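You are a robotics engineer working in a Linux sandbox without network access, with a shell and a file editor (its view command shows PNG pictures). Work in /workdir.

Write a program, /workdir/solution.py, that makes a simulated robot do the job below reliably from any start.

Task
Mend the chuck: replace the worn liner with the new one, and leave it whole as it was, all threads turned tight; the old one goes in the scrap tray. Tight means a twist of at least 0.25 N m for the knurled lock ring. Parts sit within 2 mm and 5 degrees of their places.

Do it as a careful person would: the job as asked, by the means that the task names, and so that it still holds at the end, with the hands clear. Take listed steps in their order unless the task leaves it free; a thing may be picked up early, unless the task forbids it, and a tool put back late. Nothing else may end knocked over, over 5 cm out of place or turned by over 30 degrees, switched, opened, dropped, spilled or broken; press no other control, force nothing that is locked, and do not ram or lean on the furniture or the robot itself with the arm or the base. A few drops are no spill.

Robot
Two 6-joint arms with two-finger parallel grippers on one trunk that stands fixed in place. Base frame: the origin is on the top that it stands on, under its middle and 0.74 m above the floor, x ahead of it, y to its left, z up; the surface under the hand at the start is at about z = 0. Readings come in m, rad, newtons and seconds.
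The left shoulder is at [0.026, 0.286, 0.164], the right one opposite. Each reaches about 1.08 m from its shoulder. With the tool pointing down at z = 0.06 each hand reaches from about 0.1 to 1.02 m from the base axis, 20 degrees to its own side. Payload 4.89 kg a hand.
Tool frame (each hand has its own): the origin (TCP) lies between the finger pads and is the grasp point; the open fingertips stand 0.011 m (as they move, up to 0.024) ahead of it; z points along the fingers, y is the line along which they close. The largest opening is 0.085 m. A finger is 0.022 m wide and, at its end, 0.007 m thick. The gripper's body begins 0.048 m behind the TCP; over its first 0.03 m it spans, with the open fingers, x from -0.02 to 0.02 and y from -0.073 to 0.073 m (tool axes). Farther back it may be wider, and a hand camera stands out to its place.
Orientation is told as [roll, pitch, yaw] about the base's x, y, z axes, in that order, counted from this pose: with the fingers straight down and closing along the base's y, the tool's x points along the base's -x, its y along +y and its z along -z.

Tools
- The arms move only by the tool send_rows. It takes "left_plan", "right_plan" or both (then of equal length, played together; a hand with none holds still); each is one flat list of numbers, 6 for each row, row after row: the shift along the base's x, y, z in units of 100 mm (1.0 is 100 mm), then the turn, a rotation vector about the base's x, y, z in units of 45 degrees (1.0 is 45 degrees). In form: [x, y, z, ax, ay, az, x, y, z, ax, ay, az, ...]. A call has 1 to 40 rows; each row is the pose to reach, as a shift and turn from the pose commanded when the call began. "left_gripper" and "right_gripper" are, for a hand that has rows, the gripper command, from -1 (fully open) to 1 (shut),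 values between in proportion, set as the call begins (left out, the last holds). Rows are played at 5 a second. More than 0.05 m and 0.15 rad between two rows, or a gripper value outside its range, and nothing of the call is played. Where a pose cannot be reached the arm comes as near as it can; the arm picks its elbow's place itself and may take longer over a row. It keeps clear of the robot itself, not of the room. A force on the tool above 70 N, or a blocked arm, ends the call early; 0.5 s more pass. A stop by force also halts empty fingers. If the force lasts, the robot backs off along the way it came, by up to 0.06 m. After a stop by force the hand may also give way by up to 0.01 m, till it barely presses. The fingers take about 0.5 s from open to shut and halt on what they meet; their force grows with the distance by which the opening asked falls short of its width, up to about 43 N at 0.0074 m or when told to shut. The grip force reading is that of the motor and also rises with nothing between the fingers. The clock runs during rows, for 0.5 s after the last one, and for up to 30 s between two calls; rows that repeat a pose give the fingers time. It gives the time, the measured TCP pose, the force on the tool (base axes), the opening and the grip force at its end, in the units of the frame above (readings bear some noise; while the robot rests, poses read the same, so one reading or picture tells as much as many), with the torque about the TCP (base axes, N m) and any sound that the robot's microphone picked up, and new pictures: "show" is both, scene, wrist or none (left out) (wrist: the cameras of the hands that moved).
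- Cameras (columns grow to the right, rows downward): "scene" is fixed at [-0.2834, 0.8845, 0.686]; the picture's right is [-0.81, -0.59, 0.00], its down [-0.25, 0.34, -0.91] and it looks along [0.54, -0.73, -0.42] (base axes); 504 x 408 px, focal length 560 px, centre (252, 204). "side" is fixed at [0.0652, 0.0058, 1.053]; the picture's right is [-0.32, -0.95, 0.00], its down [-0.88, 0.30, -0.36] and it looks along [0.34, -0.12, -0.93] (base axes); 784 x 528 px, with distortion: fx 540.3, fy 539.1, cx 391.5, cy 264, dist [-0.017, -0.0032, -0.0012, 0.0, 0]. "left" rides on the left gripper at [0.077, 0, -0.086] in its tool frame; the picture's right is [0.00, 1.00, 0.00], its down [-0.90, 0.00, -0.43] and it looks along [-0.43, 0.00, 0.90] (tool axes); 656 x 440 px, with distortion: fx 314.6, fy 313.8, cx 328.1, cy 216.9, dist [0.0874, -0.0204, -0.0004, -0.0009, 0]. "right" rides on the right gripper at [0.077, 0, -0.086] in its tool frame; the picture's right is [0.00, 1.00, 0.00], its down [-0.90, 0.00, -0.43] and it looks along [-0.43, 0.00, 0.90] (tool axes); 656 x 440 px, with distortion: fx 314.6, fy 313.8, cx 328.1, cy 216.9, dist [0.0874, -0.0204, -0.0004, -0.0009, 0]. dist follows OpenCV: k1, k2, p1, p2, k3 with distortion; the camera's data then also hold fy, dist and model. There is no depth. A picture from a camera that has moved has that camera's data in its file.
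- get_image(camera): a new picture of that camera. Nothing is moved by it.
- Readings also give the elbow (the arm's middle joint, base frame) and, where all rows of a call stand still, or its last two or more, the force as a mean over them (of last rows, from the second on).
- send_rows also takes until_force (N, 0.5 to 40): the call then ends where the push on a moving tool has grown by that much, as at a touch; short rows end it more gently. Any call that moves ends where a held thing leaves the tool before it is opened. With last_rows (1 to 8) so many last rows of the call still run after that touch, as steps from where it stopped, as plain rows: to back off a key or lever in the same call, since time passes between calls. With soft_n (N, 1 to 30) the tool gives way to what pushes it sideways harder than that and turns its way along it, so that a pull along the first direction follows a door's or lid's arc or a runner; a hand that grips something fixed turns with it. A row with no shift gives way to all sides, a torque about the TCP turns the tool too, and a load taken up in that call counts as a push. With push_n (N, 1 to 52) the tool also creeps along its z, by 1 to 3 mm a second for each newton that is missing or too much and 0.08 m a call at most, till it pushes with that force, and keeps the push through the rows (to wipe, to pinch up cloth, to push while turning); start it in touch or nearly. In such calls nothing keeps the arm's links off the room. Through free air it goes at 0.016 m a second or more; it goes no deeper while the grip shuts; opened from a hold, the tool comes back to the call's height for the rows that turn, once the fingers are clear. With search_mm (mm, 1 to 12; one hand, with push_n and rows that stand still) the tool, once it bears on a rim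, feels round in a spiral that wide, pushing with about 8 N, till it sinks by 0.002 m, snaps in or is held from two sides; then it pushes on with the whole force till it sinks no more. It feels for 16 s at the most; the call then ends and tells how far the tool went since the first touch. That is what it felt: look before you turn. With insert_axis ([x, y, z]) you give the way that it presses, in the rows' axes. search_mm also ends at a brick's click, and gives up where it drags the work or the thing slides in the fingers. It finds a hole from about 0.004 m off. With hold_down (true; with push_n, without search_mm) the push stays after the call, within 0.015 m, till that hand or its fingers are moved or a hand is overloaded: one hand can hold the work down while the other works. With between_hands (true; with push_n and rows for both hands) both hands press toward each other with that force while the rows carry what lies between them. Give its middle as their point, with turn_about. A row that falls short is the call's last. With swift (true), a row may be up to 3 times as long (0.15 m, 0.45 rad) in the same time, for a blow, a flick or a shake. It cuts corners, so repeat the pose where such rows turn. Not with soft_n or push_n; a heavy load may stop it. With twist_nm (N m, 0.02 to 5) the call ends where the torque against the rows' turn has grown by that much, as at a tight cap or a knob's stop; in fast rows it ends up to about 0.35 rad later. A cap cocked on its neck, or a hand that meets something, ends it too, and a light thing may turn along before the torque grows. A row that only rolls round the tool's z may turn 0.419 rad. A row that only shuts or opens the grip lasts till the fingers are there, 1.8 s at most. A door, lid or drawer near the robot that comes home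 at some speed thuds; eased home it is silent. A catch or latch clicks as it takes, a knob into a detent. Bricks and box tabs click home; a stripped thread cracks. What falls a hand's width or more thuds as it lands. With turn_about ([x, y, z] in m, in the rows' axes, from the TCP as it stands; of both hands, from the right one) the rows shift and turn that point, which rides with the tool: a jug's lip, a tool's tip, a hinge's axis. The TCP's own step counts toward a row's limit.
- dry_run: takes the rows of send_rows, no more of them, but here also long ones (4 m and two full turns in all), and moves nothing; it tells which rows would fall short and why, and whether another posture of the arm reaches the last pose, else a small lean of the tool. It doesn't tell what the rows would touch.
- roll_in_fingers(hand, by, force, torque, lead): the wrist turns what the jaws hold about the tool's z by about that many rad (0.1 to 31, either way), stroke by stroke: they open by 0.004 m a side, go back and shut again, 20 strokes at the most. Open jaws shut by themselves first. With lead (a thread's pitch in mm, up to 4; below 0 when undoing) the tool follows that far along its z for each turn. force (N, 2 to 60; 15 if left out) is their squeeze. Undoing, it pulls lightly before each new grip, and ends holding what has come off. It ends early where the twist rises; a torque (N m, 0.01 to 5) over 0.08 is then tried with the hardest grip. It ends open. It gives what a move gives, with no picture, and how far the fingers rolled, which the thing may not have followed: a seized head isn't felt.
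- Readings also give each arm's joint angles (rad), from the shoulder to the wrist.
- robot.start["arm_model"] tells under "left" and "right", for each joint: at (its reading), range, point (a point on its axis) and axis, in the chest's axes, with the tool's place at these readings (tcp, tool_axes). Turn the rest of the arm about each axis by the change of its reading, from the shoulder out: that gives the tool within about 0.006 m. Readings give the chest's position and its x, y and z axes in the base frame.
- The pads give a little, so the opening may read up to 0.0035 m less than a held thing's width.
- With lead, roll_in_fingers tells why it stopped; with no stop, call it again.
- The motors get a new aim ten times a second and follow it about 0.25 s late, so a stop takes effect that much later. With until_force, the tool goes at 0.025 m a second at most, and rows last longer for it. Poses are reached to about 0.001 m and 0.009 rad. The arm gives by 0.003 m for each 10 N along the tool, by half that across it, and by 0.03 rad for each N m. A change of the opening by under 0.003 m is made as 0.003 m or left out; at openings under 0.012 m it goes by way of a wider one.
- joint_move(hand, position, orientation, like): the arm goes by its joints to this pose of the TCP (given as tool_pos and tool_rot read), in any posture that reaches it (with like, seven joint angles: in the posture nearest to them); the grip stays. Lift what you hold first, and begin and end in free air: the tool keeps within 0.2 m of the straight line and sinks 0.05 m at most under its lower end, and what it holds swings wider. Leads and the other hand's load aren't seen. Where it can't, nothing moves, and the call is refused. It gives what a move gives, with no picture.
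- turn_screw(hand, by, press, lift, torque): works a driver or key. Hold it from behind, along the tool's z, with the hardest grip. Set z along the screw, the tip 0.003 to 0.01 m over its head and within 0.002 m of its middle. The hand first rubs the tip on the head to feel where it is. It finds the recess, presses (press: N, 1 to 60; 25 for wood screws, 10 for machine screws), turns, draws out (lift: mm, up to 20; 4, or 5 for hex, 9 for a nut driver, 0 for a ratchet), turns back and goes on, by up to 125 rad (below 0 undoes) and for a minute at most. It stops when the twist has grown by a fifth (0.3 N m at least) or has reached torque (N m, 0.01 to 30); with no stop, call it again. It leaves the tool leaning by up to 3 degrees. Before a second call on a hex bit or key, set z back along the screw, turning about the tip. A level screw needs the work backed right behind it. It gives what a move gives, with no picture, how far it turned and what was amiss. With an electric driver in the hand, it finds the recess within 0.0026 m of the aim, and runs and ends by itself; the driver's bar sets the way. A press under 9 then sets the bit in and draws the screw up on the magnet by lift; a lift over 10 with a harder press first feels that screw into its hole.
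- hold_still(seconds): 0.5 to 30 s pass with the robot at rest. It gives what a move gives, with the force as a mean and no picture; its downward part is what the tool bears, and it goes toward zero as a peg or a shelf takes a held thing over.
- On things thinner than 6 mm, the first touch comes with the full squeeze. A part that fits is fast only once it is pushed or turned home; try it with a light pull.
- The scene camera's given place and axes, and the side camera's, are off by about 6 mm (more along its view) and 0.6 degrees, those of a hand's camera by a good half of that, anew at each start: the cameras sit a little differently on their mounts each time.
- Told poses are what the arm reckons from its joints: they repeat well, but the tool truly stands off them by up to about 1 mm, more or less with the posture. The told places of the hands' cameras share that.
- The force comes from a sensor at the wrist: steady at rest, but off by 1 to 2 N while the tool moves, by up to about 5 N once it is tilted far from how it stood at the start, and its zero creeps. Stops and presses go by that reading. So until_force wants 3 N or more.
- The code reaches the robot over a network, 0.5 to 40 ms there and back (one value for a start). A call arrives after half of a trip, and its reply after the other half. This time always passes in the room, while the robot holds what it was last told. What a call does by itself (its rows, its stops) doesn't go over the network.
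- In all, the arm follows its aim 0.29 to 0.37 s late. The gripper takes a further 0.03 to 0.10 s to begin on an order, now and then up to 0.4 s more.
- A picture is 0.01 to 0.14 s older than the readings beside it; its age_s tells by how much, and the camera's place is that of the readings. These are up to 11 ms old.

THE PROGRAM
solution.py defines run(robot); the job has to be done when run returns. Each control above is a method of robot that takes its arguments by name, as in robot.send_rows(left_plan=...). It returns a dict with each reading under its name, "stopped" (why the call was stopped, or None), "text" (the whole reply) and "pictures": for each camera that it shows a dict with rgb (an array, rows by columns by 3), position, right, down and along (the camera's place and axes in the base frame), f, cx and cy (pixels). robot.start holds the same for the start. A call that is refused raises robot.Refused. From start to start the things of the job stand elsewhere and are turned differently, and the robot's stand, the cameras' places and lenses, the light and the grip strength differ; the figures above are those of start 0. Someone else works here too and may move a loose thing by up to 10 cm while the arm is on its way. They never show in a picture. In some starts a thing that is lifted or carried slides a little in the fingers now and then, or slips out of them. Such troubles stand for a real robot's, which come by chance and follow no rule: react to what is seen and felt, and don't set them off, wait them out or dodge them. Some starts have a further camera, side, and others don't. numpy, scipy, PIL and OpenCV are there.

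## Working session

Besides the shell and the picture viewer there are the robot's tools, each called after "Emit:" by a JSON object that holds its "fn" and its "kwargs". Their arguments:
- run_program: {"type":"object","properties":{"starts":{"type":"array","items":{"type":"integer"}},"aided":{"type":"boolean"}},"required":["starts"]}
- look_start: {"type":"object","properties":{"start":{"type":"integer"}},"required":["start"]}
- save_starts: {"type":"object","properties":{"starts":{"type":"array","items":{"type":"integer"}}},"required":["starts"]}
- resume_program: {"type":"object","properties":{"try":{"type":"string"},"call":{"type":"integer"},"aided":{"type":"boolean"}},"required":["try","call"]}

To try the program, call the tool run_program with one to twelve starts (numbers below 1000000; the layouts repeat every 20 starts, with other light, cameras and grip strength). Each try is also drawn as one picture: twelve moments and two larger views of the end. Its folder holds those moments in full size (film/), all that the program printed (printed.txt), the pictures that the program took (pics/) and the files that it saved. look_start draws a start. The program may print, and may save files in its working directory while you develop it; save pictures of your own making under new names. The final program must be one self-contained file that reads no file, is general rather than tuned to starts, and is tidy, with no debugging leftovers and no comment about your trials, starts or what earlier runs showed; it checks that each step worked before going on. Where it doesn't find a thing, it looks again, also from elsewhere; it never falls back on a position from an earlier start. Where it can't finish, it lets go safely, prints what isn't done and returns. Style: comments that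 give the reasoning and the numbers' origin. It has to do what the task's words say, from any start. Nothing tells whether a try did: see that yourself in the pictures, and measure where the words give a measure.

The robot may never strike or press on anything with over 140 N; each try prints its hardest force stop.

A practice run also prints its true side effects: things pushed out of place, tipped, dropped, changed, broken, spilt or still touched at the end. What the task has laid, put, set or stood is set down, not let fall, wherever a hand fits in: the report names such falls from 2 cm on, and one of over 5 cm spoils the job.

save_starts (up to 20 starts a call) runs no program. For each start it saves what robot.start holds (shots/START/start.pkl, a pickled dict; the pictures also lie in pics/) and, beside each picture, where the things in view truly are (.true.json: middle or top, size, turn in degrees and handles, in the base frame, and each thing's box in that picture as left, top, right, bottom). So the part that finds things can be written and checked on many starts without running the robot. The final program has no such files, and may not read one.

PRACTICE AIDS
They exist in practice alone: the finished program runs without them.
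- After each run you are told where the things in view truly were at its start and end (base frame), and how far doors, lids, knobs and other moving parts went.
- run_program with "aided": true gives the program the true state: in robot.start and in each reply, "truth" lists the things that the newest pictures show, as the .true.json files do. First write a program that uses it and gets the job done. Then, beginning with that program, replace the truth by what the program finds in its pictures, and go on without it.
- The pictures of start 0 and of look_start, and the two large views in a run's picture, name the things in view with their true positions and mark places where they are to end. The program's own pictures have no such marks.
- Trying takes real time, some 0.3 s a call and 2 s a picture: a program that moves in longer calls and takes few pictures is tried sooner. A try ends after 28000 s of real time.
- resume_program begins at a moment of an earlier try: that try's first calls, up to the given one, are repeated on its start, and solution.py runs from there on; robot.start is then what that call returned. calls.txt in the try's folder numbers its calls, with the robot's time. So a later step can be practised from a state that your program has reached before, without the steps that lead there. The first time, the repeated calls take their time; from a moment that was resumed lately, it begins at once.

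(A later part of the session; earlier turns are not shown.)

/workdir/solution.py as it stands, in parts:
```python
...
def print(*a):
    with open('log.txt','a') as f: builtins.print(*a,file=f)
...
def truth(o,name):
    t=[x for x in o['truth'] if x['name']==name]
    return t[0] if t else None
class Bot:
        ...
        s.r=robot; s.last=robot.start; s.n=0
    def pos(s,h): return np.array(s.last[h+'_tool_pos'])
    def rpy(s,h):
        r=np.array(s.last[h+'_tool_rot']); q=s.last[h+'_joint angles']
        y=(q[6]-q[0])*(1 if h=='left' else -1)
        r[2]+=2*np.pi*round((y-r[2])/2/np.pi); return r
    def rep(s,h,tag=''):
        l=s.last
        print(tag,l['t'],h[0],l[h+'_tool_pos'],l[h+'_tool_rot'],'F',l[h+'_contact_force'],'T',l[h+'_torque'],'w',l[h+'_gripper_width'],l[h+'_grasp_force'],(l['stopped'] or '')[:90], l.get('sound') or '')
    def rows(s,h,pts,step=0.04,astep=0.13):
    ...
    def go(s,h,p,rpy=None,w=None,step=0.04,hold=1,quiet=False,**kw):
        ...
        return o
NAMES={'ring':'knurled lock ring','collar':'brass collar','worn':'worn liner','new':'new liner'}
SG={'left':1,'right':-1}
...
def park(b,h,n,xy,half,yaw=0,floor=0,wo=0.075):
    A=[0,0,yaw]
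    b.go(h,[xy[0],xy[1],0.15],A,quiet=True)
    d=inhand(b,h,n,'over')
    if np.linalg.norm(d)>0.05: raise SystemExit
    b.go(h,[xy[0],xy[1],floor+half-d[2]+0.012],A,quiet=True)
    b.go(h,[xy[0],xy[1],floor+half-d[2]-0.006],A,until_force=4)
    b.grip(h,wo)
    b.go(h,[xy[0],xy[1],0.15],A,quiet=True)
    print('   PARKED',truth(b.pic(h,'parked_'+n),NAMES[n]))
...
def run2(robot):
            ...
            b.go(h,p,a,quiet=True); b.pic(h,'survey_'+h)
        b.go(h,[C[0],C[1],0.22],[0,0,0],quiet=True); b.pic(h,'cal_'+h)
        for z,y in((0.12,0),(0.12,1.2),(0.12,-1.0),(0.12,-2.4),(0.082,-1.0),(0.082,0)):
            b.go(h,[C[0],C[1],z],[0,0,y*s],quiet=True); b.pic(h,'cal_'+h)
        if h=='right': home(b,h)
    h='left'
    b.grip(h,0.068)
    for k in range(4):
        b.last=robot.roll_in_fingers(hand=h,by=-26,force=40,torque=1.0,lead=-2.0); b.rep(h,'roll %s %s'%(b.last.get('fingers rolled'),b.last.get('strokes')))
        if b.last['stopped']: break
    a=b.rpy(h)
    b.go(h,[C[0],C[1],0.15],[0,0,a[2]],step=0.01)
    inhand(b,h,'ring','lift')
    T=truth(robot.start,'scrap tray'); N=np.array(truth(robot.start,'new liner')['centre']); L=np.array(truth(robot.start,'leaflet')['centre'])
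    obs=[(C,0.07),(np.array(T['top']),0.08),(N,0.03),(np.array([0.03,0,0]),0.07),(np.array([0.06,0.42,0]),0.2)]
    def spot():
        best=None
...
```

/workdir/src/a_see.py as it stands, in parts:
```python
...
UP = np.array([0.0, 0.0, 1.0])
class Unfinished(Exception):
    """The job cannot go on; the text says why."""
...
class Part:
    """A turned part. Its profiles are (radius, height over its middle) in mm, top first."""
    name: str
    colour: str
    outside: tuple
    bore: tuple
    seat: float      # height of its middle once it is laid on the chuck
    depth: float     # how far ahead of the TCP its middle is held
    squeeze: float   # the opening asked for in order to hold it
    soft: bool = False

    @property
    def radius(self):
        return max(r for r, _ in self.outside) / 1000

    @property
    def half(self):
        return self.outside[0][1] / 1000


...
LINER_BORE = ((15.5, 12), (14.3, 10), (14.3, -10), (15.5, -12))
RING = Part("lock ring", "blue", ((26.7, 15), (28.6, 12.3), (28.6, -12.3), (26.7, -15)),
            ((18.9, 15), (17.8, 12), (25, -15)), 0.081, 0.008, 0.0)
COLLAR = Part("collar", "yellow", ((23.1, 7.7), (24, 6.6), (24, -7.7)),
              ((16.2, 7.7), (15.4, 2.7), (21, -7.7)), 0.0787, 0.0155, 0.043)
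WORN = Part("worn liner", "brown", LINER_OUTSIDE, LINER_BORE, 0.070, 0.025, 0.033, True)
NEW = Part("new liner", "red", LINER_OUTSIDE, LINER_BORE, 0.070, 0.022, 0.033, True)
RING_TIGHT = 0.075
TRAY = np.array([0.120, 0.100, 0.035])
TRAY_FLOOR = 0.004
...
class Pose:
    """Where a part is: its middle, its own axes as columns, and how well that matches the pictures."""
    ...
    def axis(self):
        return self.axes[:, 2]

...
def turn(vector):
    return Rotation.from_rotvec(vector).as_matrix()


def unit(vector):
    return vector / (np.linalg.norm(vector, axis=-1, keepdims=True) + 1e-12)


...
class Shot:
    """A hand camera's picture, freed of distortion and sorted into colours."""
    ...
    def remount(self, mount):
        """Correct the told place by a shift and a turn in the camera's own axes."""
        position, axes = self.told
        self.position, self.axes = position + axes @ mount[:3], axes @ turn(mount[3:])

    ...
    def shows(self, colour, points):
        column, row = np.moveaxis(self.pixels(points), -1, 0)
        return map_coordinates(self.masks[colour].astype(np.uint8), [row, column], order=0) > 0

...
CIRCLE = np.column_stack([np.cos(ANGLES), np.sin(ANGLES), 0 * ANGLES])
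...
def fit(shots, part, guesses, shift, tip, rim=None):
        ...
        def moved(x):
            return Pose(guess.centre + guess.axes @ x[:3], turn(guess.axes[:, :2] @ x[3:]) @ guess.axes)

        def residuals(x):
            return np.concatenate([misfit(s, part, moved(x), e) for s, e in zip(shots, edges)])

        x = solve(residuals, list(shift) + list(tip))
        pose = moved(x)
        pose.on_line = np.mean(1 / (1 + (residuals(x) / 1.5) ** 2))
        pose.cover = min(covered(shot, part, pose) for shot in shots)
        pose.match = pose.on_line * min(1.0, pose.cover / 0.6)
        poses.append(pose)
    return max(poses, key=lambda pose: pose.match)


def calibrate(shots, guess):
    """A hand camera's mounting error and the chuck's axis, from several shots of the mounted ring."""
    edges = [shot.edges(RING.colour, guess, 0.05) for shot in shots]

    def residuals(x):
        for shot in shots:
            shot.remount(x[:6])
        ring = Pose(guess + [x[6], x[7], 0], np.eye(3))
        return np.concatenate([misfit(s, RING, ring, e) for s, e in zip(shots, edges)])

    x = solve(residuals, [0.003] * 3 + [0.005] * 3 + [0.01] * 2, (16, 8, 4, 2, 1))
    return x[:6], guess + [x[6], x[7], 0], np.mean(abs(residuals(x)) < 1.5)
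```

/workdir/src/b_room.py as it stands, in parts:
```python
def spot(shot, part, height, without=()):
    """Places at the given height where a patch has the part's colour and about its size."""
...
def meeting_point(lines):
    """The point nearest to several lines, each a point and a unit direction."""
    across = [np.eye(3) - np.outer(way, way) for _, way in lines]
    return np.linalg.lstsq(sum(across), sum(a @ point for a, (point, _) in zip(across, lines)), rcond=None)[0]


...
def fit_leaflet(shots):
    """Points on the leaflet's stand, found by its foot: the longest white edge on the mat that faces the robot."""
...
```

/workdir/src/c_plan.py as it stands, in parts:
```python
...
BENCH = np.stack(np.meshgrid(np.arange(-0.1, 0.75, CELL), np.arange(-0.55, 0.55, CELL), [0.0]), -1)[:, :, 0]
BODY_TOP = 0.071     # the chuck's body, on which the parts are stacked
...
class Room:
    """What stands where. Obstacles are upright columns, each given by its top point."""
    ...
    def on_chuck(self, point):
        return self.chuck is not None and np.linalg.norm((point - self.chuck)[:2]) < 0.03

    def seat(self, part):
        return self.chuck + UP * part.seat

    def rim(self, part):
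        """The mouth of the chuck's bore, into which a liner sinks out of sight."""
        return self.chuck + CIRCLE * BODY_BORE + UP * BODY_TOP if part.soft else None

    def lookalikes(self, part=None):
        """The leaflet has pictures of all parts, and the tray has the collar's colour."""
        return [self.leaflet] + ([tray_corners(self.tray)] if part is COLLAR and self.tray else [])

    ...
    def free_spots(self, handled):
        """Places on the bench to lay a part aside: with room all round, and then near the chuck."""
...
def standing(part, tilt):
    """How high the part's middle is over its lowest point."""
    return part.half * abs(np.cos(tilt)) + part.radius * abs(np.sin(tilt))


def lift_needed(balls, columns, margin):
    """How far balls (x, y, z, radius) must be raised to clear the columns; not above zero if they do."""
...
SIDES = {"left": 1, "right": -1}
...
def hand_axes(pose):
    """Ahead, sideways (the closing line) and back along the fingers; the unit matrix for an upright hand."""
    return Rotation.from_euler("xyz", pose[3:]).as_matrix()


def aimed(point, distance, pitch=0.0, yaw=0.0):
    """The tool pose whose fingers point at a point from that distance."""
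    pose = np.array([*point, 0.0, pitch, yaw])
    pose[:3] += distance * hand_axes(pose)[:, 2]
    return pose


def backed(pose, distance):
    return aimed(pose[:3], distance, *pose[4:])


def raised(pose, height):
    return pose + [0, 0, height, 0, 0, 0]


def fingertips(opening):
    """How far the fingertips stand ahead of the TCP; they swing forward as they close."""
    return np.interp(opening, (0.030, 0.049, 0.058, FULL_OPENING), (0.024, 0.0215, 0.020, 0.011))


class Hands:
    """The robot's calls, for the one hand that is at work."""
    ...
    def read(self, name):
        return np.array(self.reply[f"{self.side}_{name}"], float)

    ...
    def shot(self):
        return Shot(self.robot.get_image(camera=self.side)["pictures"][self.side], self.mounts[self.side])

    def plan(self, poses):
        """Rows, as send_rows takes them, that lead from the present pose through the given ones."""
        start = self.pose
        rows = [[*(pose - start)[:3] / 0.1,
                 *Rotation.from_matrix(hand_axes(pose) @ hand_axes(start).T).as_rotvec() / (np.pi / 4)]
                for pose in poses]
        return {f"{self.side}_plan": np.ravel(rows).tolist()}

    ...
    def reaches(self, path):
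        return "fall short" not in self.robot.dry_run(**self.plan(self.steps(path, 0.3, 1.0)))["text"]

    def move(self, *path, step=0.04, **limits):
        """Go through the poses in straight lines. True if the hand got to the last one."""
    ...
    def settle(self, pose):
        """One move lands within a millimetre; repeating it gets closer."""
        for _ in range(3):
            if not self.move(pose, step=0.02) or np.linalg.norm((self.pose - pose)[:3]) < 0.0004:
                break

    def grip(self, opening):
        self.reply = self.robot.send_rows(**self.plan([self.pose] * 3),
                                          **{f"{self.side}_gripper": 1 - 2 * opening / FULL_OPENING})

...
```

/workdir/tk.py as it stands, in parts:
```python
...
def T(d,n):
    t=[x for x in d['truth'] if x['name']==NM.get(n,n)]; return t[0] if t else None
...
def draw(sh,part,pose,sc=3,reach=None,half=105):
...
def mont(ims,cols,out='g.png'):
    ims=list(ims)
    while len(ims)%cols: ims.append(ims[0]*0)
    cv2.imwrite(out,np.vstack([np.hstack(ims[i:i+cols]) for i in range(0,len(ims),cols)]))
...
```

```bash
cd /workdir && python - <<'E'
s=open('src/a_see.py').read()
s=s.replace('''        pose.match = pose.on_line * min(1.0, pose.cover / 0.6)
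        poses.append(pose)
    return max(poses, key=lambda pose: pose.match)
''','''        pose.match = pose.on_line * min(1.0, pose.cover / 0.6)
        poses.append(pose)
    best = max(poses, key=lambda pose: pose.match)
    return best if best.match > poses[0].match + 0.03 else poses[0]
''')
s=s.replace('0.070, 0.025, 0.033, True)','0.070, 0.022, 0.033, True)').replace('0.081, 0.008, 0.0)','0.081, 0.008, 0.050)')
open('src/a_see.py','w').write(s)
s=open('src/c_plan.py').read()
s=s.replace('''    def rim(self, part):''','''    def in_tray(self, point):
        return self.tray is not None and np.all(abs((point - self.tray.centre) @ self.tray.axes)[:2] < TRAY[:2] / 2)

    def rim(self, part):''')
open('src/c_plan.py','w').write(s)
E
cat > src/d_job.py <<'E'


# ---------------------------------------------------------------- the job

YAWS = np.arange(-7, 8) * 0.4
LEAN_MIN, LEAN_MAX = -0.45, 1.1
LEANS = (0.0, 0.3, -0.3, 0.45, -0.45)
LOOK_DISTANCE = 0.11
APPROACH = 0.045
HOVER = 0.03
TOUCH = 4
SURVEY = (((0.30, 0.25, 0.40), 0.3), ((0.40, 0.0, 0.40), 0.3), ((0.22, 0.1, 0.38), 0.44))
FARTHER = (((0.30, -0.05, 0.40), 0.0), ((0.58, -0.05, 0.40), 0.3), ((0.55, 0.25, 0.40), 0.3),
           ((0.42, 0.45, 0.40), 0.44))
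ORIENTATIONS = [turn(UP * way) @ turn([0, tilt, 0])
                for tilt, ways in ((0, 1), (np.pi, 1), (0.6, 4), (np.pi / 2, 8))
                for way in np.arange(ways) * 2 * np.pi / ways]
NUDGES = np.array([[0, 0, 0], [0, 0, 0], [1, 0, 0], [-1, 0, 0], [0, 1, 0], [0, -1, 0]]) * 0.001
ATTEMPTS = 10
TWIST = 0.5
PITCH = 2.0
ASIDE, IN_TRAY, ON_CHUCK = "aside", "in the scrap tray", "on the chuck"


def wide_for(part):
    return 2 * part.radius + 0.016


def lowest_tcp(floor, opening, pitch):
    """The TCP's height at which a corner of the fingertips, 0.022 m wide, touches the floor."""
    return floor + fingertips(opening) * np.cos(pitch) + 0.011 * abs(np.sin(pitch))


def lean_of(axis, pose):
    """The angle about the closing line from the hand's back direction to a part's axis."""
    ahead, _, back = axis @ hand_axes(pose)
    return np.arctan2(ahead, back)


def righting_pitch(lean):
    """The hand's pitch that stands a part, held at that lean, most nearly upright."""
    pitches = np.arange(LEAN_MIN, LEAN_MAX + 0.005, 0.01)
    return pitches[np.cos(pitches + lean).argmax()]


class Job:
    def __init__(self, robot):
        self.robot, self.hands, self.room = robot, Hands(robot), Room()
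        self.chucks = {}     # the chuck's place as each arm reckons it
        self.held = None     # the part in the fingers,
        self.hold = None     # its middle in the hand's axes,
        self.lean = 0.0      # and its lean against the hand

    # ---- getting about

    def route(self, goal):
        """Up, across and down, just high enough to clear everything on the way."""
        start, end = self.hands.pose, goal.copy()
        start[2] = end[2] = max(start[2], end[2])
        columns, load, margin = self.room.columns(self.held), None, 0.015
        if self.held:
            load, margin = (*self.hold, 0.02), 0.025
        count = 2 + int(np.linalg.norm((end - start)[:2]) / 0.02 + abs(end - start)[3:].max() / 0.3)
        balls = [self.hands.balls(pose, self.hands.opening, load) for pose in np.linspace(start, end, count)]
        lift = max(0, *(max(lift_needed(b, columns, margin), 0.05 - (b[:, 2] - b[:, 3]).min()) for b in balls))
        return [raised(start, lift), raised(end, lift), goal]

    def travel(self, goal):
        return self.hands.move(*self.route(goal))

    def go_over_chuck(self):
        return self.travel(aimed(self.room.chuck, 0.19))

    def go_home(self):
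        if self.room.chuck is not None and self.hands.pose[2] < 0.3:
            self.go_over_chuck()
        self.travel(aimed((0.38, 0.5 * SIDES[self.hands.side], 0.38), 0))

    def change_hands(self):
        self.go_home()
        self.hands.side = "left" if self.hands.side == "right" else "right"
        self.room.chuck = self.chucks.get(self.hands.side, self.room.chuck)

    def choose(self, options, opening, part=None, at_chuck=False, way_in=lambda pose: pose):
        """The cheapest of the (cost, pose) options that is clear of all things and in reach, or None."""
        columns, clear = self.room.columns(part, at_chuck), []
        for cost, pose in options:
            balls = np.vstack([self.hands.balls(p, opening) for p in (pose, way_in(pose))])
            if lift_needed(balls, columns, 0.002) <= 0:
                clear.append((cost + 0.5 * (lift_needed(balls, columns, 0.012) > 0), pose))
        for _, pose in sorted(clear, key=lambda option: option[0]):
            if self.hands.reaches(self.route(way_in(pose)) + [pose]):
                return pose
        return None

    def go_above(self, point):
        """Bring a hand, for choice the one on that side, to where it sees the point well."""
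        if not self.room.on_chuck(point) and point[1] * SIDES[self.hands.side] < -0.1:
            self.change_hands()
        options = [(0.2 * abs(yaw) + 3 * abs(lean), aimed(point, LOOK_DISTANCE, lean, yaw))
                   for yaw in YAWS[1::2] for lean in LEANS[:3]]
        for _ in SIDES:
            if np.linalg.norm((self.hands.pose[:3] - point)[:2]) > 0.12:
                self.go_over_chuck()
            pose = self.choose(options, self.hands.opening)
            if pose is not None and self.travel(pose):
                return True
            self.change_hands()
        return False

    def overviews(self, views):
        """Pictures from high above the bench, by the hand at work."""
        for (x, y, z), lean in views:
            if self.room.chuck is not None and self.hands.pose[2] < 0.3:
                self.go_over_chuck()
            self.travel(aimed((x, y * SIDES[self.hands.side], z), 0, lean))
            yield self.hands.shot()

    def search(self):
        """Ever more overviews, in the end also from the other hand."""
        for _ in SIDES:
            yield from self.overviews(SURVEY + FARTHER)
            self.change_hands()

    # ---- finding things

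    def survey(self):
        """Find the leaflet, the chuck and the free bench, and calibrate both cameras at the lock ring."""
        hands, room = self.hands, self.room
        for hands.side in SIDES:
            hands.move(raised(hands.pose, max(0, 0.38 - hands.pose[2])))
            self.go_home()
        shots = []
        for first in (True, False):
            own = list(self.overviews(SURVEY))
            if first and not self.sight_chuck(own):
                own += self.overviews(FARTHER)
                if not self.sight_chuck(own):
                    raise Unfinished("I cannot find the chuck")
            self.calibrate()
            for shot in own:
                shot.remount(hands.mounts[hands.side])
                room.bare |= shot.shows("mat", BENCH)
            shots += own
            if first:
                self.change_hands()
        room.leaflet = fit_leaflet(shots)
        for shot in shots:
            self.notice_tray(shot)
        liner = self.sight(shots, NEW, NEW.half)
        if liner:
            room.parts[NEW] = liner
        for part in (COLLAR, WORN):
            room.parts[part] = Pose(room.seat(part), np.eye(3))

    def sight(self, shots, part, height):
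        """The best match for the part standing upright at that height, or None."""
        poses = [fit([shot], part, [Pose(place, np.eye(3))], (0.01, 0.01, 0.002), (0.01, 0.01))
                 for shot in shots for place in spot(shot, part, height, self.room.lookalikes(part))]
        return max((pose for pose in poses if pose.match > 0.5), key=lambda pose: pose.match, default=None)

    def sight_chuck(self, shots):
        self.room.leaflet = fit_leaflet(shots)
        ring = self.sight(shots, RING, RING_TIGHT)
        if ring:
            self.room.chuck, self.room.parts[RING] = ring.centre * [1, 1, 0], ring
        return ring is not None

    def calibrate(self):
        """Look at the ring from several sides, and then, knowing where it is, from between the fingers."""
        hands, room = self.hands, self.room
        for _ in range(3):
            shots = []
            for views in (((0.22, 0.0), (0.12, 1.2), (0.12, -2.4)), ((0.085, 0.0),)):
                for height, yaw in views:
                    self.travel(aimed(room.chuck, height, 0, yaw * SIDES[hands.side]))
                    shots.append(hands.shot())
                mount, ring, share = calibrate(shots, room.chuck + UP * RING_TIGHT)
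                if share < 0.5:
                    break
                room.chuck, room.parts[RING] = ring * [1, 1, 0], Pose(ring, np.eye(3))
            else:
                hands.mounts[hands.side], self.chucks[hands.side] = mount, room.chuck
                return
        raise Unfinished("the pictures of the lock ring do not agree with each other")

    def notice_tray(self, shot):
        tray = fit_tray(shot, self.room.tray, self.room.lookalikes())
        seen = tray is not None and tray.match > 0.6
        if seen:
            self.room.tray = tray
        return seen

    def notice(self, shot, but=None):
        """Keep up with the loose things in view, which someone else may have moved."""
        self.notice_tray(shot)
        for part, pose in self.room.parts.items():
            if part is not but and not self.room.on_chuck(pose.centre):
                seen = self.sight([shot], part, pose.centre[2])
                if seen and np.linalg.norm(seen.centre - pose.centre) < 0.15:
                    self.room.parts[part] = seen

    def locate_tray(self):
        def there():
            return self.go_above(self.room.tray.centre + UP * 0.05) and self.notice_tray(self.hands.shot())

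        if not (self.room.tray and there()) and not any(self.notice_tray(s) and there() for s in self.search()):
            raise Unfinished("I cannot find the scrap tray")

    def inspect(self, part, guess):
        """The part's pose, from two pictures taken above the guess, or None if it is not there."""
        hands, room = self.hands, self.room
        for _ in range(4):
            if not self.go_above(guess):
                return None
            shots = [hands.shot()]
            self.notice(shots[0], part)
            sideways = np.concatenate([0.07 * hand_axes(hands.pose)[:, 1], np.zeros(3)])
            other = self.choose([(way * SIDES[hands.side], hands.pose + way * sideways) for way in (1, -1)],
                                hands.opening)
            self.travel(raised(hands.pose, 0.07) if other is None else other)
            shots.append(hands.shot())
            lines = []
            for shot in shots:
                places = spot(shot, part, guess[2], room.lookalikes(part))
                if places:
                    nearest = min(places, key=lambda place: np.linalg.norm(place - guess))
                    lines.append((shot.position, unit(nearest - shot.position)))
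            centre = meeting_point(lines) if len(lines) == 2 else nearest if lines else guess.copy()
            centre[2] = np.clip(centre[2], part.half, 0.11)
            if np.linalg.norm(centre - guess) < 0.03:
                pose = fit(shots, part, [Pose(centre, axes) for axes in ORIENTATIONS], [0.008] * 3, (0.3, 0.3),
                           room.rim(part))
                if pose.match > 0.4:
                    if part.soft and pose.axis[2] < 0:   # a liner is alike at both ends
                        pose.axes = pose.axes * [1, -1, -1]
                    room.parts[part] = pose
                    return pose
            if not lines:
                return None
            guess = centre
        return None

    def locate(self, part):
        """The part's pose: where it was last seen or, failing that, wherever a search turns it up."""
        last = self.room.parts.pop(part, None)
        pose = self.inspect(part, last.centre) if last else None
        tried, shots = [], self.search()
        while pose is None:
            shot = next(shots, None)
            if shot is None:
                raise Unfinished(f"I cannot find the {part.name}")
            for place in spot(shot, part, part.half, self.room.lookalikes(part)):
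                if pose is None and all(np.linalg.norm(place - other) > 0.02 for other in tried):
                    tried.append(place)
                    pose = self.inspect(part, place)
        return pose

    def still_there(self, part, pose):
        seen = fit([self.hands.shot()], part, [pose], [0.003] * 3, (0.02, 0.02), self.room.rim(part))
        return seen.match > 0.35 and np.linalg.norm(seen.centre - pose.centre) < 0.004

    # ---- taking a part

    def grasps(self, part, pose):
        """Ways to take the part across its diameter, with their costs."""
        yaws, depth = YAWS, part.depth
        if 0.12 < pose.tilt < np.pi - 0.12:
            way = np.arctan2(pose.axis[1], pose.axis[0])
            yaws = [yaw for yaw in way + np.pi * np.arange(-2, 3) if abs(yaw) < 4]
        if pose.tilt > 0.5:
            depth = min(depth, 0.012)
        floor = pose.centre[2] - standing(part, pose.tilt)
        if self.room.on_chuck(pose.centre) and part is not RING:
            floor = max(floor, BODY_TOP)
        for yaw in yaws:
            for pitch in LEANS:
                grasp = aimed(pose.centre, depth, pitch, yaw)
                grasp[2] = max(grasp[2], lowest_tcp(floor + 0.002, 2 * part.radius, pitch))
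                lean = lean_of(pose.axis, grasp)
                askew = np.arccos(np.cos(righting_pitch(lean) + lean))
                yield 0.2 * abs(yaw) + 2 * abs(lean) + abs(pitch) + 3 * askew, grasp

    def pick(self, part, pose):
        hands = self.hands
        hands.grip(wide_for(part))
        grasp = self.choose(self.grasps(part, pose), wide_for(part), part, self.room.on_chuck(pose.centre),
                            lambda p: backed(p, APPROACH))
        if grasp is None:
            self.other_hand_only = True
            self.change_hands()
            return
        if not (self.travel(backed(grasp, APPROACH)) and self.still_there(part, pose)):
            return
        if hands.move(grasp, until_force=TOUCH + 1) and self.still_there(part, pose):
            hands.grip(part.squeeze)
            if self.lift(part, pose):
                return
        hands.grip(wide_for(part))
        hands.move(backed(hands.pose, APPROACH))

    def lift(self, part, pose):
        """Raise the part just gripped, without pulling hard. True if it came along."""
        hands = self.hands
        if not hands.holding:
            return False
        start = hands.pose
        self.held, self.lean = part, lean_of(pose.axis, start)
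        self.hold = (pose.centre - start[:3]) @ hand_axes(start) * [1, 0, 1]
        del self.room.parts[part]
        for _ in range(3):
            free = hands.move(raised(start, HOVER), until_force=10)
            if not self.check_hold() or free:
                return self.held is not None
        self.held, self.room.parts[part] = None, pose
        return False

    def check_hold(self):
        """Measure how the part sits in the fingers. If it has left them, note where to look for it."""
        hands, part = self.hands, self.held
        tcp, axes = hands.pose[:3], hand_axes(hands.pose)
        centre = tcp + axes @ self.hold
        if not hands.holding:
            centre[2] = part.seat if self.room.on_chuck(centre) else part.half
            self.held, self.room.parts[part] = None, Pose(centre, np.eye(3))
            hands.grip(wide_for(part))
            hands.move(raised(hands.pose, HOVER))
            return False
        squash = [1, min(1, hands.opening / 0.04) if part.soft else 1, 1]
        guesses = [Pose(centre - UP * slide, axes @ turn([0, self.lean + tip, 0]) * squash)
                   for slide, tip in ((0, 0), (0.008, 0), (0.016, 0), (-0.008, 0), (0.004, 0.4), (0.004, -0.4))]
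        shot = hands.shot()
        pose = fit([shot], part, guesses, (0.005, 0.001, 0.008), (0.02, 0.15), self.room.rim(part))
        if pose.match > 0.35:
            self.hold, self.lean = (pose.centre - tcp) @ axes, lean_of(pose.axis, hands.pose)
        self.notice(shot)
        return True

    # ---- setting it down

    def resting(self, foot, pitch, yaw):
        """The tool pose at which the held part stands on that point, or a fingertip touches first."""
        part = self.held
        pose = aimed(foot + UP * standing(part, pitch + self.lean), 0, pitch, yaw)
        pose[:3] -= hand_axes(pose) @ self.hold
        floor = BODY_TOP if self.room.on_chuck(foot) and part is not RING else foot[2]
        pose[2] = max(pose[2], lowest_tcp(floor, self.hands.opening, pitch))
        return pose

    def lay(self, aim):
        """Carry the held part to the point that aim() gives, feel it down there and let go. True if done."""
        hands, part, foot = self.hands, self.held, aim()
        at_chuck, lean = self.room.on_chuck(foot), self.lean
        best = 0.0 if abs(lean) < 0.05 else righting_pitch(lean)
        pitches = [best] if at_chuck else [best + d for d in LEANS[:3] if LEAN_MIN <= best + d < LEAN_MAX + 0.01]
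        options = [(0.2 * abs(yaw) + 3 * abs(pitch - best), self.resting(foot, pitch, yaw))
                   for yaw in YAWS for pitch in pitches]
        pose = self.choose(options, wide_for(part), part, at_chuck, lambda p: raised(p, HOVER))
        if pose is None:
            return False

        def as_planned():
            return self.check_hold() and abs(self.lean - lean) < 0.12 and np.linalg.norm(aim() - foot) < 0.006

        if not (hands.move(*self.route(raised(pose, HOVER))[:2], step=0.025) & as_planned()):
            return False
        hands.move(raised(self.resting(foot, *pose[4:]), HOVER), until_force=TOUCH)
        for nudge in NUDGES if at_chuck else NUDGES[:1]:
            if not as_planned():
                return False
            pose = self.resting(foot + nudge, *pose[4:])
            hands.settle(raised(pose, HOVER))
            hands.move(raised(pose, -0.005), until_force=TOUCH)
            if not self.check_hold():
                return False
            if abs(hands.pose[2] - self.resting(foot, *pose[4:])[2]) < 0.004:
                self.release()
                return True
            hands.move(raised(pose, HOVER), step=0.01)
        return False

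    def release(self):
        hands, pose = self.hands, self.hands.pose
        self.room.parts[self.held] = Pose(pose[:3] + hand_axes(pose) @ self.hold, np.eye(3))
        hands.grip(wide_for(self.held))
        self.held = None
        hands.move(backed(pose, APPROACH), step=0.015)

    def deliver(self, goal):
        """Set the held part down at its goal or, if it is not held well enough for that, on the bench."""
        room, part = self.room, self.held
        for _ in range(3):
            if self.held and goal == ON_CHUCK and abs(self.lean) < 0.15:
                self.lay(lambda: room.seat(part) - UP * part.half)
            elif self.held and goal == IN_TRAY:
                self.lay(lambda: room.tray.centre + UP * TRAY_FLOOR)
        for place in room.free_spots(part) if self.held else []:
            for _ in range(2):
                if self.held:
                    self.lay(lambda: place)
        if self.held:
            raise Unfinished(f"I find no place to set the {part.name} down")

    def lies_right(self, part, pose, goal):
        room = self.room
        above = pose.centre[2] - standing(part, pose.tilt)
        if goal == IN_TRAY:
            return room.in_tray(pose.centre) and above < TRAY_FLOOR + 0.01
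        if goal == ASIDE:
            return pose.tilt < 0.1 and above < 0.004
        off = pose.centre - room.seat(part)
        return pose.tilt < 0.08 and np.linalg.norm(off[:2]) < 0.002 and -0.008 < off[2] < 0.0025

    def bring(self, part, goal):
        """Take the part to its goal, until a look shows that it lies there as it should."""
        for _ in range(ATTEMPTS):
            pose = self.locate(part)
            if self.lies_right(part, pose, goal):
                return
            if part is RING and self.room.on_chuck(pose.centre) and pose.centre[2] < RING.seat + 0.003:
                self.unscrew(pose)
            else:
                self.pick(part, pose)
            if self.held:
                self.deliver(goal)
        raise Unfinished(f"I cannot get the {part.name} to lie {goal}")

    # ---- the thread

    def straddle(self, ring):
        """Set the open jaws round the ring, on the chuck's axis."""
        hands, pose = self.hands, aimed(self.room.chuck, ring.centre[2] + RING.depth)
        hands.grip(wide_for(RING))
        return self.travel(raised(pose, APPROACH)) and hands.move(pose, until_force=TOUCH + 1)

    def roll(self, way, torque):
        """Some strokes of turning the ring, 1 to do it up and -1 to undo it. Gives why they ended."""
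        hands = self.hands
        hands.settle(aimed(self.room.chuck, hands.pose[2], 0, hands.pose[5]))
        hands.reply = self.robot.roll_in_fingers(hand=hands.side, by=way * 26, force=40, torque=torque,
                                                 lead=way * PITCH)
        return hands.reply["stopped"] or ""

    def unscrew(self, ring):
        hands = self.hands
        if self.straddle(ring):
            for _ in range(4):
                self.roll(-1, 2 * TWIST)
                if hands.holding:
                    if self.lift(RING, Pose(self.room.seat(RING), np.eye(3))):
                        return
                    break
        hands.grip(wide_for(RING))
        hands.move(raised(hands.pose, APPROACH))

    def tighten(self):
        """Screw the ring down. True if it took the twist and sits as low as it did before."""
        hands = self.hands
        tight = self.straddle(self.room.parts[RING]) and any("twist" in self.roll(1, TWIST) for _ in range(4))
        hands.grip(wide_for(RING))
        hands.move(raised(hands.pose, APPROACH))
        ring = self.locate(RING)
        return tight and self.lies_right(RING, ring, ON_CHUCK) and abs(ring.centre[2] - RING_TIGHT) < 0.002

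    def stack_is_whole(self):
        """Whether the collar's top and the new liner's inner wall show through the ring's bore."""
        self.go_over_chuck()
        shot, chuck = self.hands.shot(), self.room.chuck
        return (shot.shows(COLLAR.colour, chuck + CIRCLE * 0.017 + UP * (COLLAR.seat + COLLAR.half)).mean() > 0.15
                and shot.shows(NEW.colour, chuck + CIRCLE * 0.014 + UP * NEW.seat).mean() > 0.15)

    # ---- all of it

    def mend(self):
        self.survey()
        self.bring(RING, ASIDE)
        self.bring(COLLAR, ASIDE)
        self.locate_tray()
        self.bring(WORN, IN_TRAY)
        for _ in range(3):
            for part in (NEW, COLLAR, RING):
                self.bring(part, ON_CHUCK)
            if self.stack_is_whole() and self.tighten():
                return
            self.bring(RING, ASIDE)
            self.bring(COLLAR, ASIDE)
        raise Unfinished("the chuck does not go together")

    def finish(self):
        if self.held:
            self.hands.move(raised(self.hands.pose, -self.hands.pose[2]), until_force=TOUCH)
            self.release()
        self.go_home()


def run(robot):
    job = Job(robot)
    try:
        job.mend()
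        print("Done: the new liner is in, the lock ring is tight and the worn liner lies in the scrap tray.")
    except (Unfinished, robot.Refused) as reason:
        print(f"Not done: {reason}.")
    job.finish()
E
cat > src/z_dbg.py <<'E'


# ======== DEBUG WRAPPER ========
import pickle, builtins, time, traceback
np.set_printoptions(precision=4, suppress=True, linewidth=200)
_log = open('log.txt', 'a'); _depth = [0]; _n = [0]; _J = [None]; _calls = [0]; _truth = {}
_NM = {'lock ring': 'knurled lock ring', 'collar': 'brass collar', 'worn liner': 'worn liner', 'new liner': 'new liner'}
def L(*a):
    t = _J[0].hands.reply['t'] if _J[0] else 0
    builtins.print('%6.1f #%d' % (t, _calls[0]), '  ' * _depth[0], *a, file=_log); _log.flush()
def S(x):
    if isinstance(x, Part): return x.name
    if isinstance(x, Pose): return 'Pose(%s tilt %.1f m %.2f)' % (x.centre, np.degrees(x.tilt), x.match)
    if isinstance(x, Shot): return 'shot%d' % x.n
    if isinstance(x, (list, tuple)): return '[' + ','.join(S(y) for y in x[:6]) + ']'
    if callable(x) or hasattr(x, '__next__'): return '_'
    return str(x)
def _wrap(cls, name):
    f = getattr(cls, name)
    def g(self, *a, **k):
        L('>', name, *[S(x) for x in a] if name != 'choose' else []); _depth[0] += 1
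        try: r = f(self, *a, **k)
        finally: _depth[0] -= 1
        extra = ''
        if name == 'check_hold': extra = 'hold %s lean %.3f' % (self.hold, self.lean)
        if name == 'calibrate': extra = '%s %s' % (self.hands.mounts[self.hands.side], self.room.chuck)
        L('<', name, S(r), extra); return r
    setattr(cls, name, g)
for _m in 'survey calibrate change_hands choose go_above locate_tray inspect locate still_there pick lift check_hold lay release deliver lies_right bring straddle roll unscrew tighten stack_is_whole finish'.split():
    if hasattr(Job, _m): _wrap(Job, _m)
_fit = fit
def fit(shots, part, guesses, *a, **k):
    p = _fit(shots, part, guesses, *a, **k); t = shots[-1].truth.get(_NM[part.name])
    if a[0][0] != 0.01:
        L('fit', S(shots), part.name, S(p), 'line %.2f cover %.2f' % (getattr(p, 'on_line', 0), getattr(p, 'cover', 0)), ('ERR %s true tilt %s' % (np.round((p.centre - t['centre']) * 1e3, 1), t['tilt'])) if t else '')
    return p
_fit_tray = fit_tray
def fit_tray(shot, *a):
    p = _fit_tray(shot, *a)
    if p and p.match > 0.4: L('tray', S(shot), S(p))
    return p
def _shot(self):
    o = self.robot.get_image(camera=self.side); s = Shot(o['pictures'][self.side], self.mounts[self.side])
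    _n[0] += 1; s.n = _n[0]; s.truth = {t['name']: t for t in o.get('truth') or []}
    pic = dict(o['pictures'][self.side]); pic['rgb'] = None
    cv2.imwrite('s%03d.png' % s.n, o['pictures'][self.side]['rgb'][:, :, ::-1])
    pickle.dump({'pic': pic, 'mount': self.mounts[self.side], 'hand': self.side, 'truth': o.get('truth'), 'state': {k: v for k, v in self.reply.items() if k not in ('pictures', 'truth')}}, open('s%03d.pkl' % s.n, 'wb'))
    return s
Hands.shot = _shot
_move = Hands.move
def _mv(self, *path, **k):
    r = _move(self, *path, **k)
    if not r or 'until_force' in k: L('move', self.side, path[-1], '->', self.pose, 'F', self.read('contact_force'), r, (self.reply['stopped'] or '')[:100], self.reply.get('sound') or '')
    return r
Hands.move = _mv
class _Proxy:
    def __init__(s, r): s._r = r; s.dry = 0
    def __getattr__(s, k):
        v = getattr(s._r, k)
        if k in ('send_rows', 'get_image', 'roll_in_fingers', 'dry_run', 'hold_still'):
            def g(**kw):
                _calls[0] += 1; o = v(**kw)
                if k == 'dry_run' and 'fall short' in o['text']: s.dry += 1; L('dry', o['text'][:130].replace('\n', ' '))
                if k == 'roll_in_fingers': L('rolled', o.get('fingers rolled'), o.get('strokes'), o[kw['hand'] + '_tool_pos'], o[kw['hand'] + '_tool_rot'], o.get('sound'))
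                return o
            return g
        return v
_init = Job.__init__
def _i(self, robot): _init(self, robot); _J[0] = self
Job.__init__ = _i
_run = run
def run(robot):
    t0 = time.time()
    try: _run(_Proxy(robot))
    except Exception:
        L(traceback.format_exc()); builtins.print(traceback.format_exc()[-1200:])
    builtins.print('calls', _calls[0], 'shots', _n[0], 'real %.0f' % (time.time() - t0))
E
cat > mk.sh <<'E'
#!/bin/bash
cd /workdir; cat src/a_see.py src/b_room.py src/c_plan.py src/d_job.py > sol.py
if [ "$1" = final ]; then cp sol.py solution.py; else cat sol.py src/z_dbg.py $1 > solution.py; fi
python -m py_compile solution.py
E
chmod +x mk.sh; ./mk.sh; wc -l sol.py
```

```text
1060 sol.py
```

Emit:
{"fn": "run_program", "kwargs": {"starts": [0], "aided": true}}

```text
start 0: the program ran to its end; ended at 734 s after 487 calls; force stops 0; side effects: none; picture: runs/010_start0/film.png
truly, at the start (base frame, m): new liner middle [0.352, 0.097, 0.012], turned -57.0 degrees; brass collar middle [0.36, -0.05, 0.079], turned -90.0 degrees; knurled lock ring middle [0.36, -0.05, 0.075], turned -90.0 degrees; worn liner middle [0.36, -0.05, 0.07], turned -90.0 degrees; scrap tray top [0.263, -0.264, 0.004], turned -73.0 degrees; leaflet middle [0.586, 0.064, 0.133], turned -90.0 degrees; lotion bottle middle [0.67, -0.52, 0.072], turned -110.0 degrees; lotion bottle middle [0.71, -0.595, 0.072], turned -96.0 degrees; lotion bottle middle [0.64, -0.65, 0.072], turned -82.0 degrees
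truly, at the end (base frame, m): new liner middle [0.352, 0.097, 0.012], turned -57.0 degrees; brass collar middle [0.36, -0.05, 0.079], turned -90.0 degrees; knurled lock ring middle [0.36, -0.05, 0.081], turned 18.0 degrees; worn liner middle [0.36, -0.05, 0.07], turned -90.0 degrees; scrap tray top [0.263, -0.264, 0.004], turned -73.0 degrees; lotion bottle middle [0.67, -0.52, 0.072], turned -110.0 degrees; lotion bottle middle [0.64, -0.65, 0.072], turned -82.0 degrees
Not done: I cannot find the lock ring.
calls 487 shots 147 real 1034
```

```bash
cd /workdir && wc -l src/*; grep -v "choose\|  tray " runs/010_start0/log.txt | cut -c1-230 | head -120
```

```text
  276 src/a_see.py
   78 src/b_room.py
  203 src/c_plan.py
  503 src/d_job.py
   77 src/z_dbg.py
 1137 total
   0.0 #0  > survey
  16.6 #10    > calibrate
  35.8 #18    < calibrate None [ 0.0011  0.0011  0.0068  0.0036  0.0013 -0.0001] [ 0.3596 -0.0495  0.    ]
  35.8 #18    > change_hands
  42.5 #20    < change_hands None 
  50.5 #26    > calibrate
  69.9 #34    < calibrate None [ 0.0011 -0.0004 -0.0012  0.0036  0.0047  0.0018] [ 0.3593 -0.05    0.    ]
  69.9 #34  < survey None 
  69.9 #34  > bring lock ring aside
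  69.9 #34    > locate lock ring
  69.9 #34      > inspect lock ring [ 0.3593 -0.05    0.075 ]
  69.9 #34        > go_above [ 0.3593 -0.05    0.075 ]
  72.7 #36        < go_above True 
  74.5 #40        fit [shot15,shot16] lock ring Pose([ 0.3586 -0.0505  0.0752] tilt 173.4 m 0.51) line 0.56 cover 0.54 ERR [-1.4 -0.5  0.2] true tilt 0
  74.5 #40      < inspect Pose([ 0.3586 -0.0505  0.0752] tilt 173.4 m 0.51) 
  74.5 #40    < locate Pose([ 0.3586 -0.0505  0.0752] tilt 173.4 m 0.51) 
  74.5 #40    > lies_right lock ring Pose([ 0.3586 -0.0505  0.0752] tilt 173.4 m 0.51) aside
  74.5 #40    < lies_right False 
  74.5 #40    > unscrew Pose([ 0.3586 -0.0505  0.0752] tilt 173.4 m 0.51)
  74.5 #40      > straddle Pose([ 0.3586 -0.0505  0.0752] tilt 173.4 m 0.51)
  81.4 #43        move left [ 0.3593 -0.05    0.0832  0.      0.      0.    ] -> [ 0.359  -0.05    0.0839  0.     -0.002   0.    ] F [ 0.2 -0.6  0.5] True  
  81.4 #43      < straddle True 
  81.4 #43      > roll -1 1.0
  82.5 #45        rolled -14.486 6 [0.3602, -0.0507, 0.0891] [-0.008, 0.01, 1.916] None
 150.5 #45      < roll  
 150.5 #45      > roll -1 1.0
 151.6 #47        rolled -6.283 3 [0.3601, -0.0501, 0.0961] [0.002, -0.002, 1.913] None
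 184.5 #47      < roll it has come off its thread and is still held 
 184.5 #47      > lift lock ring Pose([ 0.3593 -0.05    0.081 ] tilt 0.0 m 0.00)
 186.2 #48        move left [ 0.3601 -0.0501  0.1261  0.002  -0.002   1.913 ] -> [ 0.3601 -0.0501  0.1262  0.      0.      1.913 ] F [-0.2 -0.3  0.3] False stopped in row 2 (left hand): the held thing left the tool; the commanded 
 186.2 #48        > check_hold
 188.9 #50        < check_hold False hold [ 0.0004  0.     -0.0151] lean 0.002
 188.9 #50      < lift False 
 191.5 #52    < unscrew None 
 191.5 #52    > locate lock ring
 191.5 #52      > inspect lock ring [ 0.36   -0.0498  0.081 ]
 191.5 #52        > go_above [ 0.36   -0.0498  0.081 ]
 195.9 #54        < go_above True 
 197.8 #58        fit [shot17,shot18] lock ring Pose([ 0.3617 -0.0503  0.0714] tilt 16.2 m 0.29) line 0.43 cover 0.41 ERR [ 1.7 -0.3 -9.6] true tilt 0
 197.8 #58        > go_above [ 0.3631 -0.0542  0.054 ]
 200.7 #60        < go_above True 
 202.6 #64        fit [shot19,shot20] lock ring Pose([ 0.3612 -0.0505  0.0731] tilt 18.8 m 0.32) line 0.41 cover 0.47 ERR [ 1.2 -0.5 -7.9] true tilt 0
 202.6 #64        > go_above [ 0.3617 -0.0545  0.0592]
 205.4 #66        < go_above True 
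 207.2 #70        fit [shot21,shot22] lock ring Pose([ 0.3604 -0.0499  0.073 ] tilt 18.0 m 0.35) line 0.42 cover 0.50 ERR [ 0.4  0.1 -8. ] true tilt 0
 207.2 #70        > go_above [ 0.3587 -0.0545  0.0669]
 210.2 #72        < go_above True 
 212.0 #76        fit [shot23,shot24] lock ring Pose([ 0.3617 -0.0503  0.0726] tilt 18.9 m 0.31) line 0.42 cover 0.45 ERR [ 1.7 -0.3 -8.4] true tilt 0
 212.0 #76      < inspect None 
 218.7 #79      > inspect lock ring [ 0.3767 -0.094   0.015 ]
 218.7 #79        > go_above [ 0.3767 -0.094   0.015 ]
 224.7 #82        < go_above True 
 226.5 #86        > go_above [ 0.3491 -0.0618  0.0866]
 228.7 #88        < go_above True 
 230.5 #92        fit [shot28,shot29] lock ring Pose([ 0.3611 -0.0497  0.0693] tilt 22.0 m 0.39) line 0.47 cover 0.50 ERR [  1.1   0.3 -11.7] true tilt 0
 230.5 #92        > go_above [ 0.36   -0.0559  0.0633]
 233.3 #94        < go_above True 
 235.1 #98        fit [shot30,shot31] lock ring Pose([ 0.3608 -0.0507  0.0739] tilt 18.2 m 0.32) line 0.43 cover 0.45 ERR [ 0.8 -0.7 -7.1] true tilt 0
 235.1 #98        > go_above [ 0.3611 -0.0553  0.0605]
 238.1 #100        < go_above True 
 239.9 #104        fit [shot32,shot33] lock ring Pose([ 0.3604 -0.0505  0.0742] tilt 18.3 m 0.31) line 0.40 cover 0.46 ERR [ 0.4 -0.5 -6.8] true tilt 0
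 239.9 #104      < inspect None 
 245.6 #107      > inspect lock ring [ 0.362  -0.0588  0.015 ]
 245.6 #107        > go_above [ 0.362  -0.0588  0.015 ]
 248.9 #109        < go_above True 
 250.7 #113        > go_above [ 0.352  -0.0543  0.0809]
 252.7 #115        < go_above True 
 254.5 #119        fit [shot37,shot38] lock ring Pose([ 0.3608 -0.0507  0.0733] tilt 18.6 m 0.32) line 0.44 cover 0.44 ERR [ 0.8 -0.7 -7.7] true tilt 0
 254.5 #119        > go_above [ 0.3606 -0.0554  0.0609]
 257.4 #121        < go_above True 
 259.2 #125        fit [shot39,shot40] lock ring Pose([ 0.3608 -0.0508  0.0744] tilt 18.4 m 0.31) line 0.42 cover 0.45 ERR [ 0.8 -0.8 -6.6] true tilt 0
 259.2 #125        > go_above [ 0.3617 -0.0543  0.0602]
 262.0 #127        < go_above True 
 263.8 #131        fit [shot41,shot42] lock ring Pose([ 0.3623 -0.0498  0.068 ] tilt 20.2 m 0.37) line 0.43 cover 0.52 ERR [  2.3   0.2 -13. ] true tilt 0
 263.8 #131      < inspect None 
 269.8 #134      > inspect lock ring [ 0.3947 -0.0497  0.015 ]
 269.8 #134        > go_above [ 0.3947 -0.0497  0.015 ]
 274.9 #137        < go_above True 
 276.8 #141        fit [shot44,shot45] lock ring Pose([ 0.3614 -0.0504  0.0789] tilt 3.8 m 0.62) line 0.62 cover 0.66 ERR [ 1.4 -0.4 -2.1] true tilt 0
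 276.8 #141      < inspect Pose([ 0.3614 -0.0504  0.0789] tilt 3.8 m 0.62) 
 276.8 #141    < locate Pose([ 0.3614 -0.0504  0.0789] tilt 3.8 m 0.62) 
 276.8 #141    > lies_right lock ring Pose([ 0.3614 -0.0504  0.0789] tilt 3.8 m 0.62) aside
 276.8 #141    < lies_right False 
 276.8 #141    > unscrew Pose([ 0.3614 -0.0504  0.0789] tilt 3.8 m 0.62)
 276.8 #141      > straddle Pose([ 0.3614 -0.0504  0.0789] tilt 3.8 m 0.62)
 283.5 #144        move left [ 0.3593 -0.05    0.0869  0.      0.      0.    ] -> [ 0.3596 -0.05    0.0873 -0.004   0.002  -0.005 ] F [-0.7 -0.4  0.4] True  
 283.5 #144      < straddle True 
 283.5 #144      > roll -1 1.0
 285.6 #147        rolled -0.611 2 [0.3587, -0.0508, 0.0881] [0.0, 0.003, 0.674] None
 300.6 #147      < roll the twist at the wrist rose to the torque asked for 
 300.6 #147      > roll -1 1.0
 303.9 #151        rolled -0.559 2 [0.3587, -0.0504, 0.089] [0.0, 0.007, 0.248] None
 318.7 #151      < roll the twist at the wrist rose to the torque asked for 
 318.7 #151      > roll -1 1.0
 322.0 #155        rolled -0.122 2 [0.3597, -0.0504, 0.0898] [0.002, 0.004, 0.665] None
 336.2 #155      < roll the twist at the wrist rose to the torque asked for 
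 336.2 #155      > roll -1 1.0
 339.5 #159        rolled -0.96 2 [0.3593, -0.0506, 0.0908] [0.0, 0.001, 0.672] None
 356.2 #159      < roll the twist at the wrist rose to the torque asked for 
 358.8 #161    < unscrew None 
 358.8 #161    > locate lock ring
 358.8 #161      > inspect lock ring [ 0.3614 -0.0504  0.0789]
 358.8 #161        > go_above [ 0.3614 -0.0504  0.0789]
 361.6 #163        < go_above True 
 363.4 #167        fit [shot46,shot47] lock ring Pose([ 0.3601 -0.0502  0.0771] tilt 11.0 m 0.28) line 0.49 cover 0.35 ERR [ 0.1 -0.2 -3.9] true tilt 0
 363.4 #167        > go_above [ 0.3636 -0.0534  0.0561]
 366.2 #169        < go_above True 
 368.0 #173        fit [shot48,shot49] lock ring Pose([ 0.3607 -0.0508  0.0758] tilt 16.4 m 0.30) line 0.42 cover 0.43 ERR [ 0.7 -0.8 -5.2] true tilt 0
 368.0 #173        > go_above [ 0.3618 -0.054   0.0605]
 370.7 #175        < go_above True 
 372.5 #179        fit [shot50,shot51] lock ring Pose([ 0.3606 -0.0508  0.0754] tilt 16.7 m 0.31) line 0.43 cover 0.44 ERR [ 0.6 -0.8 -5.6] true tilt 0
 372.5 #179        > go_above [ 0.3586 -0.0544  0.0679]
 375.2 #181        < go_above True 
 377.0 #185        fit [shot52,shot53] lock ring Pose([ 0.3611 -0.0507  0.0733] tilt 18.7 m 0.31) line 0.42 cover 0.44 ERR [ 1.1 -0.7 -7.7] true tilt 0
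 377.0 #185      < inspect None 
 383.7 #188      > inspect lock ring [ 0.3763 -0.0938  0.015 ]
 383.7 #188        > go_above [ 0.3763 -0.0938  0.015 ]
 389.8 #191        < go_above True 
 391.6 #195        > go_above [ 0.35   -0.0615  0.0851]
 393.8 #197        < go_above True 
```

```bash
cd /workdir && export OMP_NUM_THREADS=1 && sed -n 40,56p runs/010_start0/calls.txt | cut -c1-260; cat >> tk.py <<'E'
def S(run,n):
    if not run.startswith('runs/'): run=glob.glob(f'runs/{run}*')[0]
    d=load(f'{run}/s{n:03d}.pkl'); d['pic']['rgb']=cv2.imread(f'{run}/s{n:03d}.png')[:,:,::-1].copy()
    s=Shot(d['pic'],d['mount']); s.d=d; s.n=n; return s
E
python - <<'E'
from tk import *
ims=[]
for n in (15,16,17,18,44,45):
    s=S('010',n); t=T(s.d,'ring'); ims.append(draw(s,RING,Pose(np.array(t['centre'])+[-.0007,0,0],np.eye(3)),4,half=80))
mont(ims,3)
E
```

```text
40 74.5 s get_image
41 76.8 s send_rows
42 78.7 s send_rows
43 81.4 s send_rows
44 82.5 s send_rows
45 150.5 s roll_in_fingers
46 151.6 s send_rows
47 184.5 s roll_in_fingers
48 186.2 s send_rows
49 187.8 s send_rows
50 188.9 s send_rows
51 190.2 s send_rows
52 191.5 s send_rows
53 191.6 s dry_run
54 195.9 s send_rows
55 195.9 s get_image
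56 196.1 s dry_run
```

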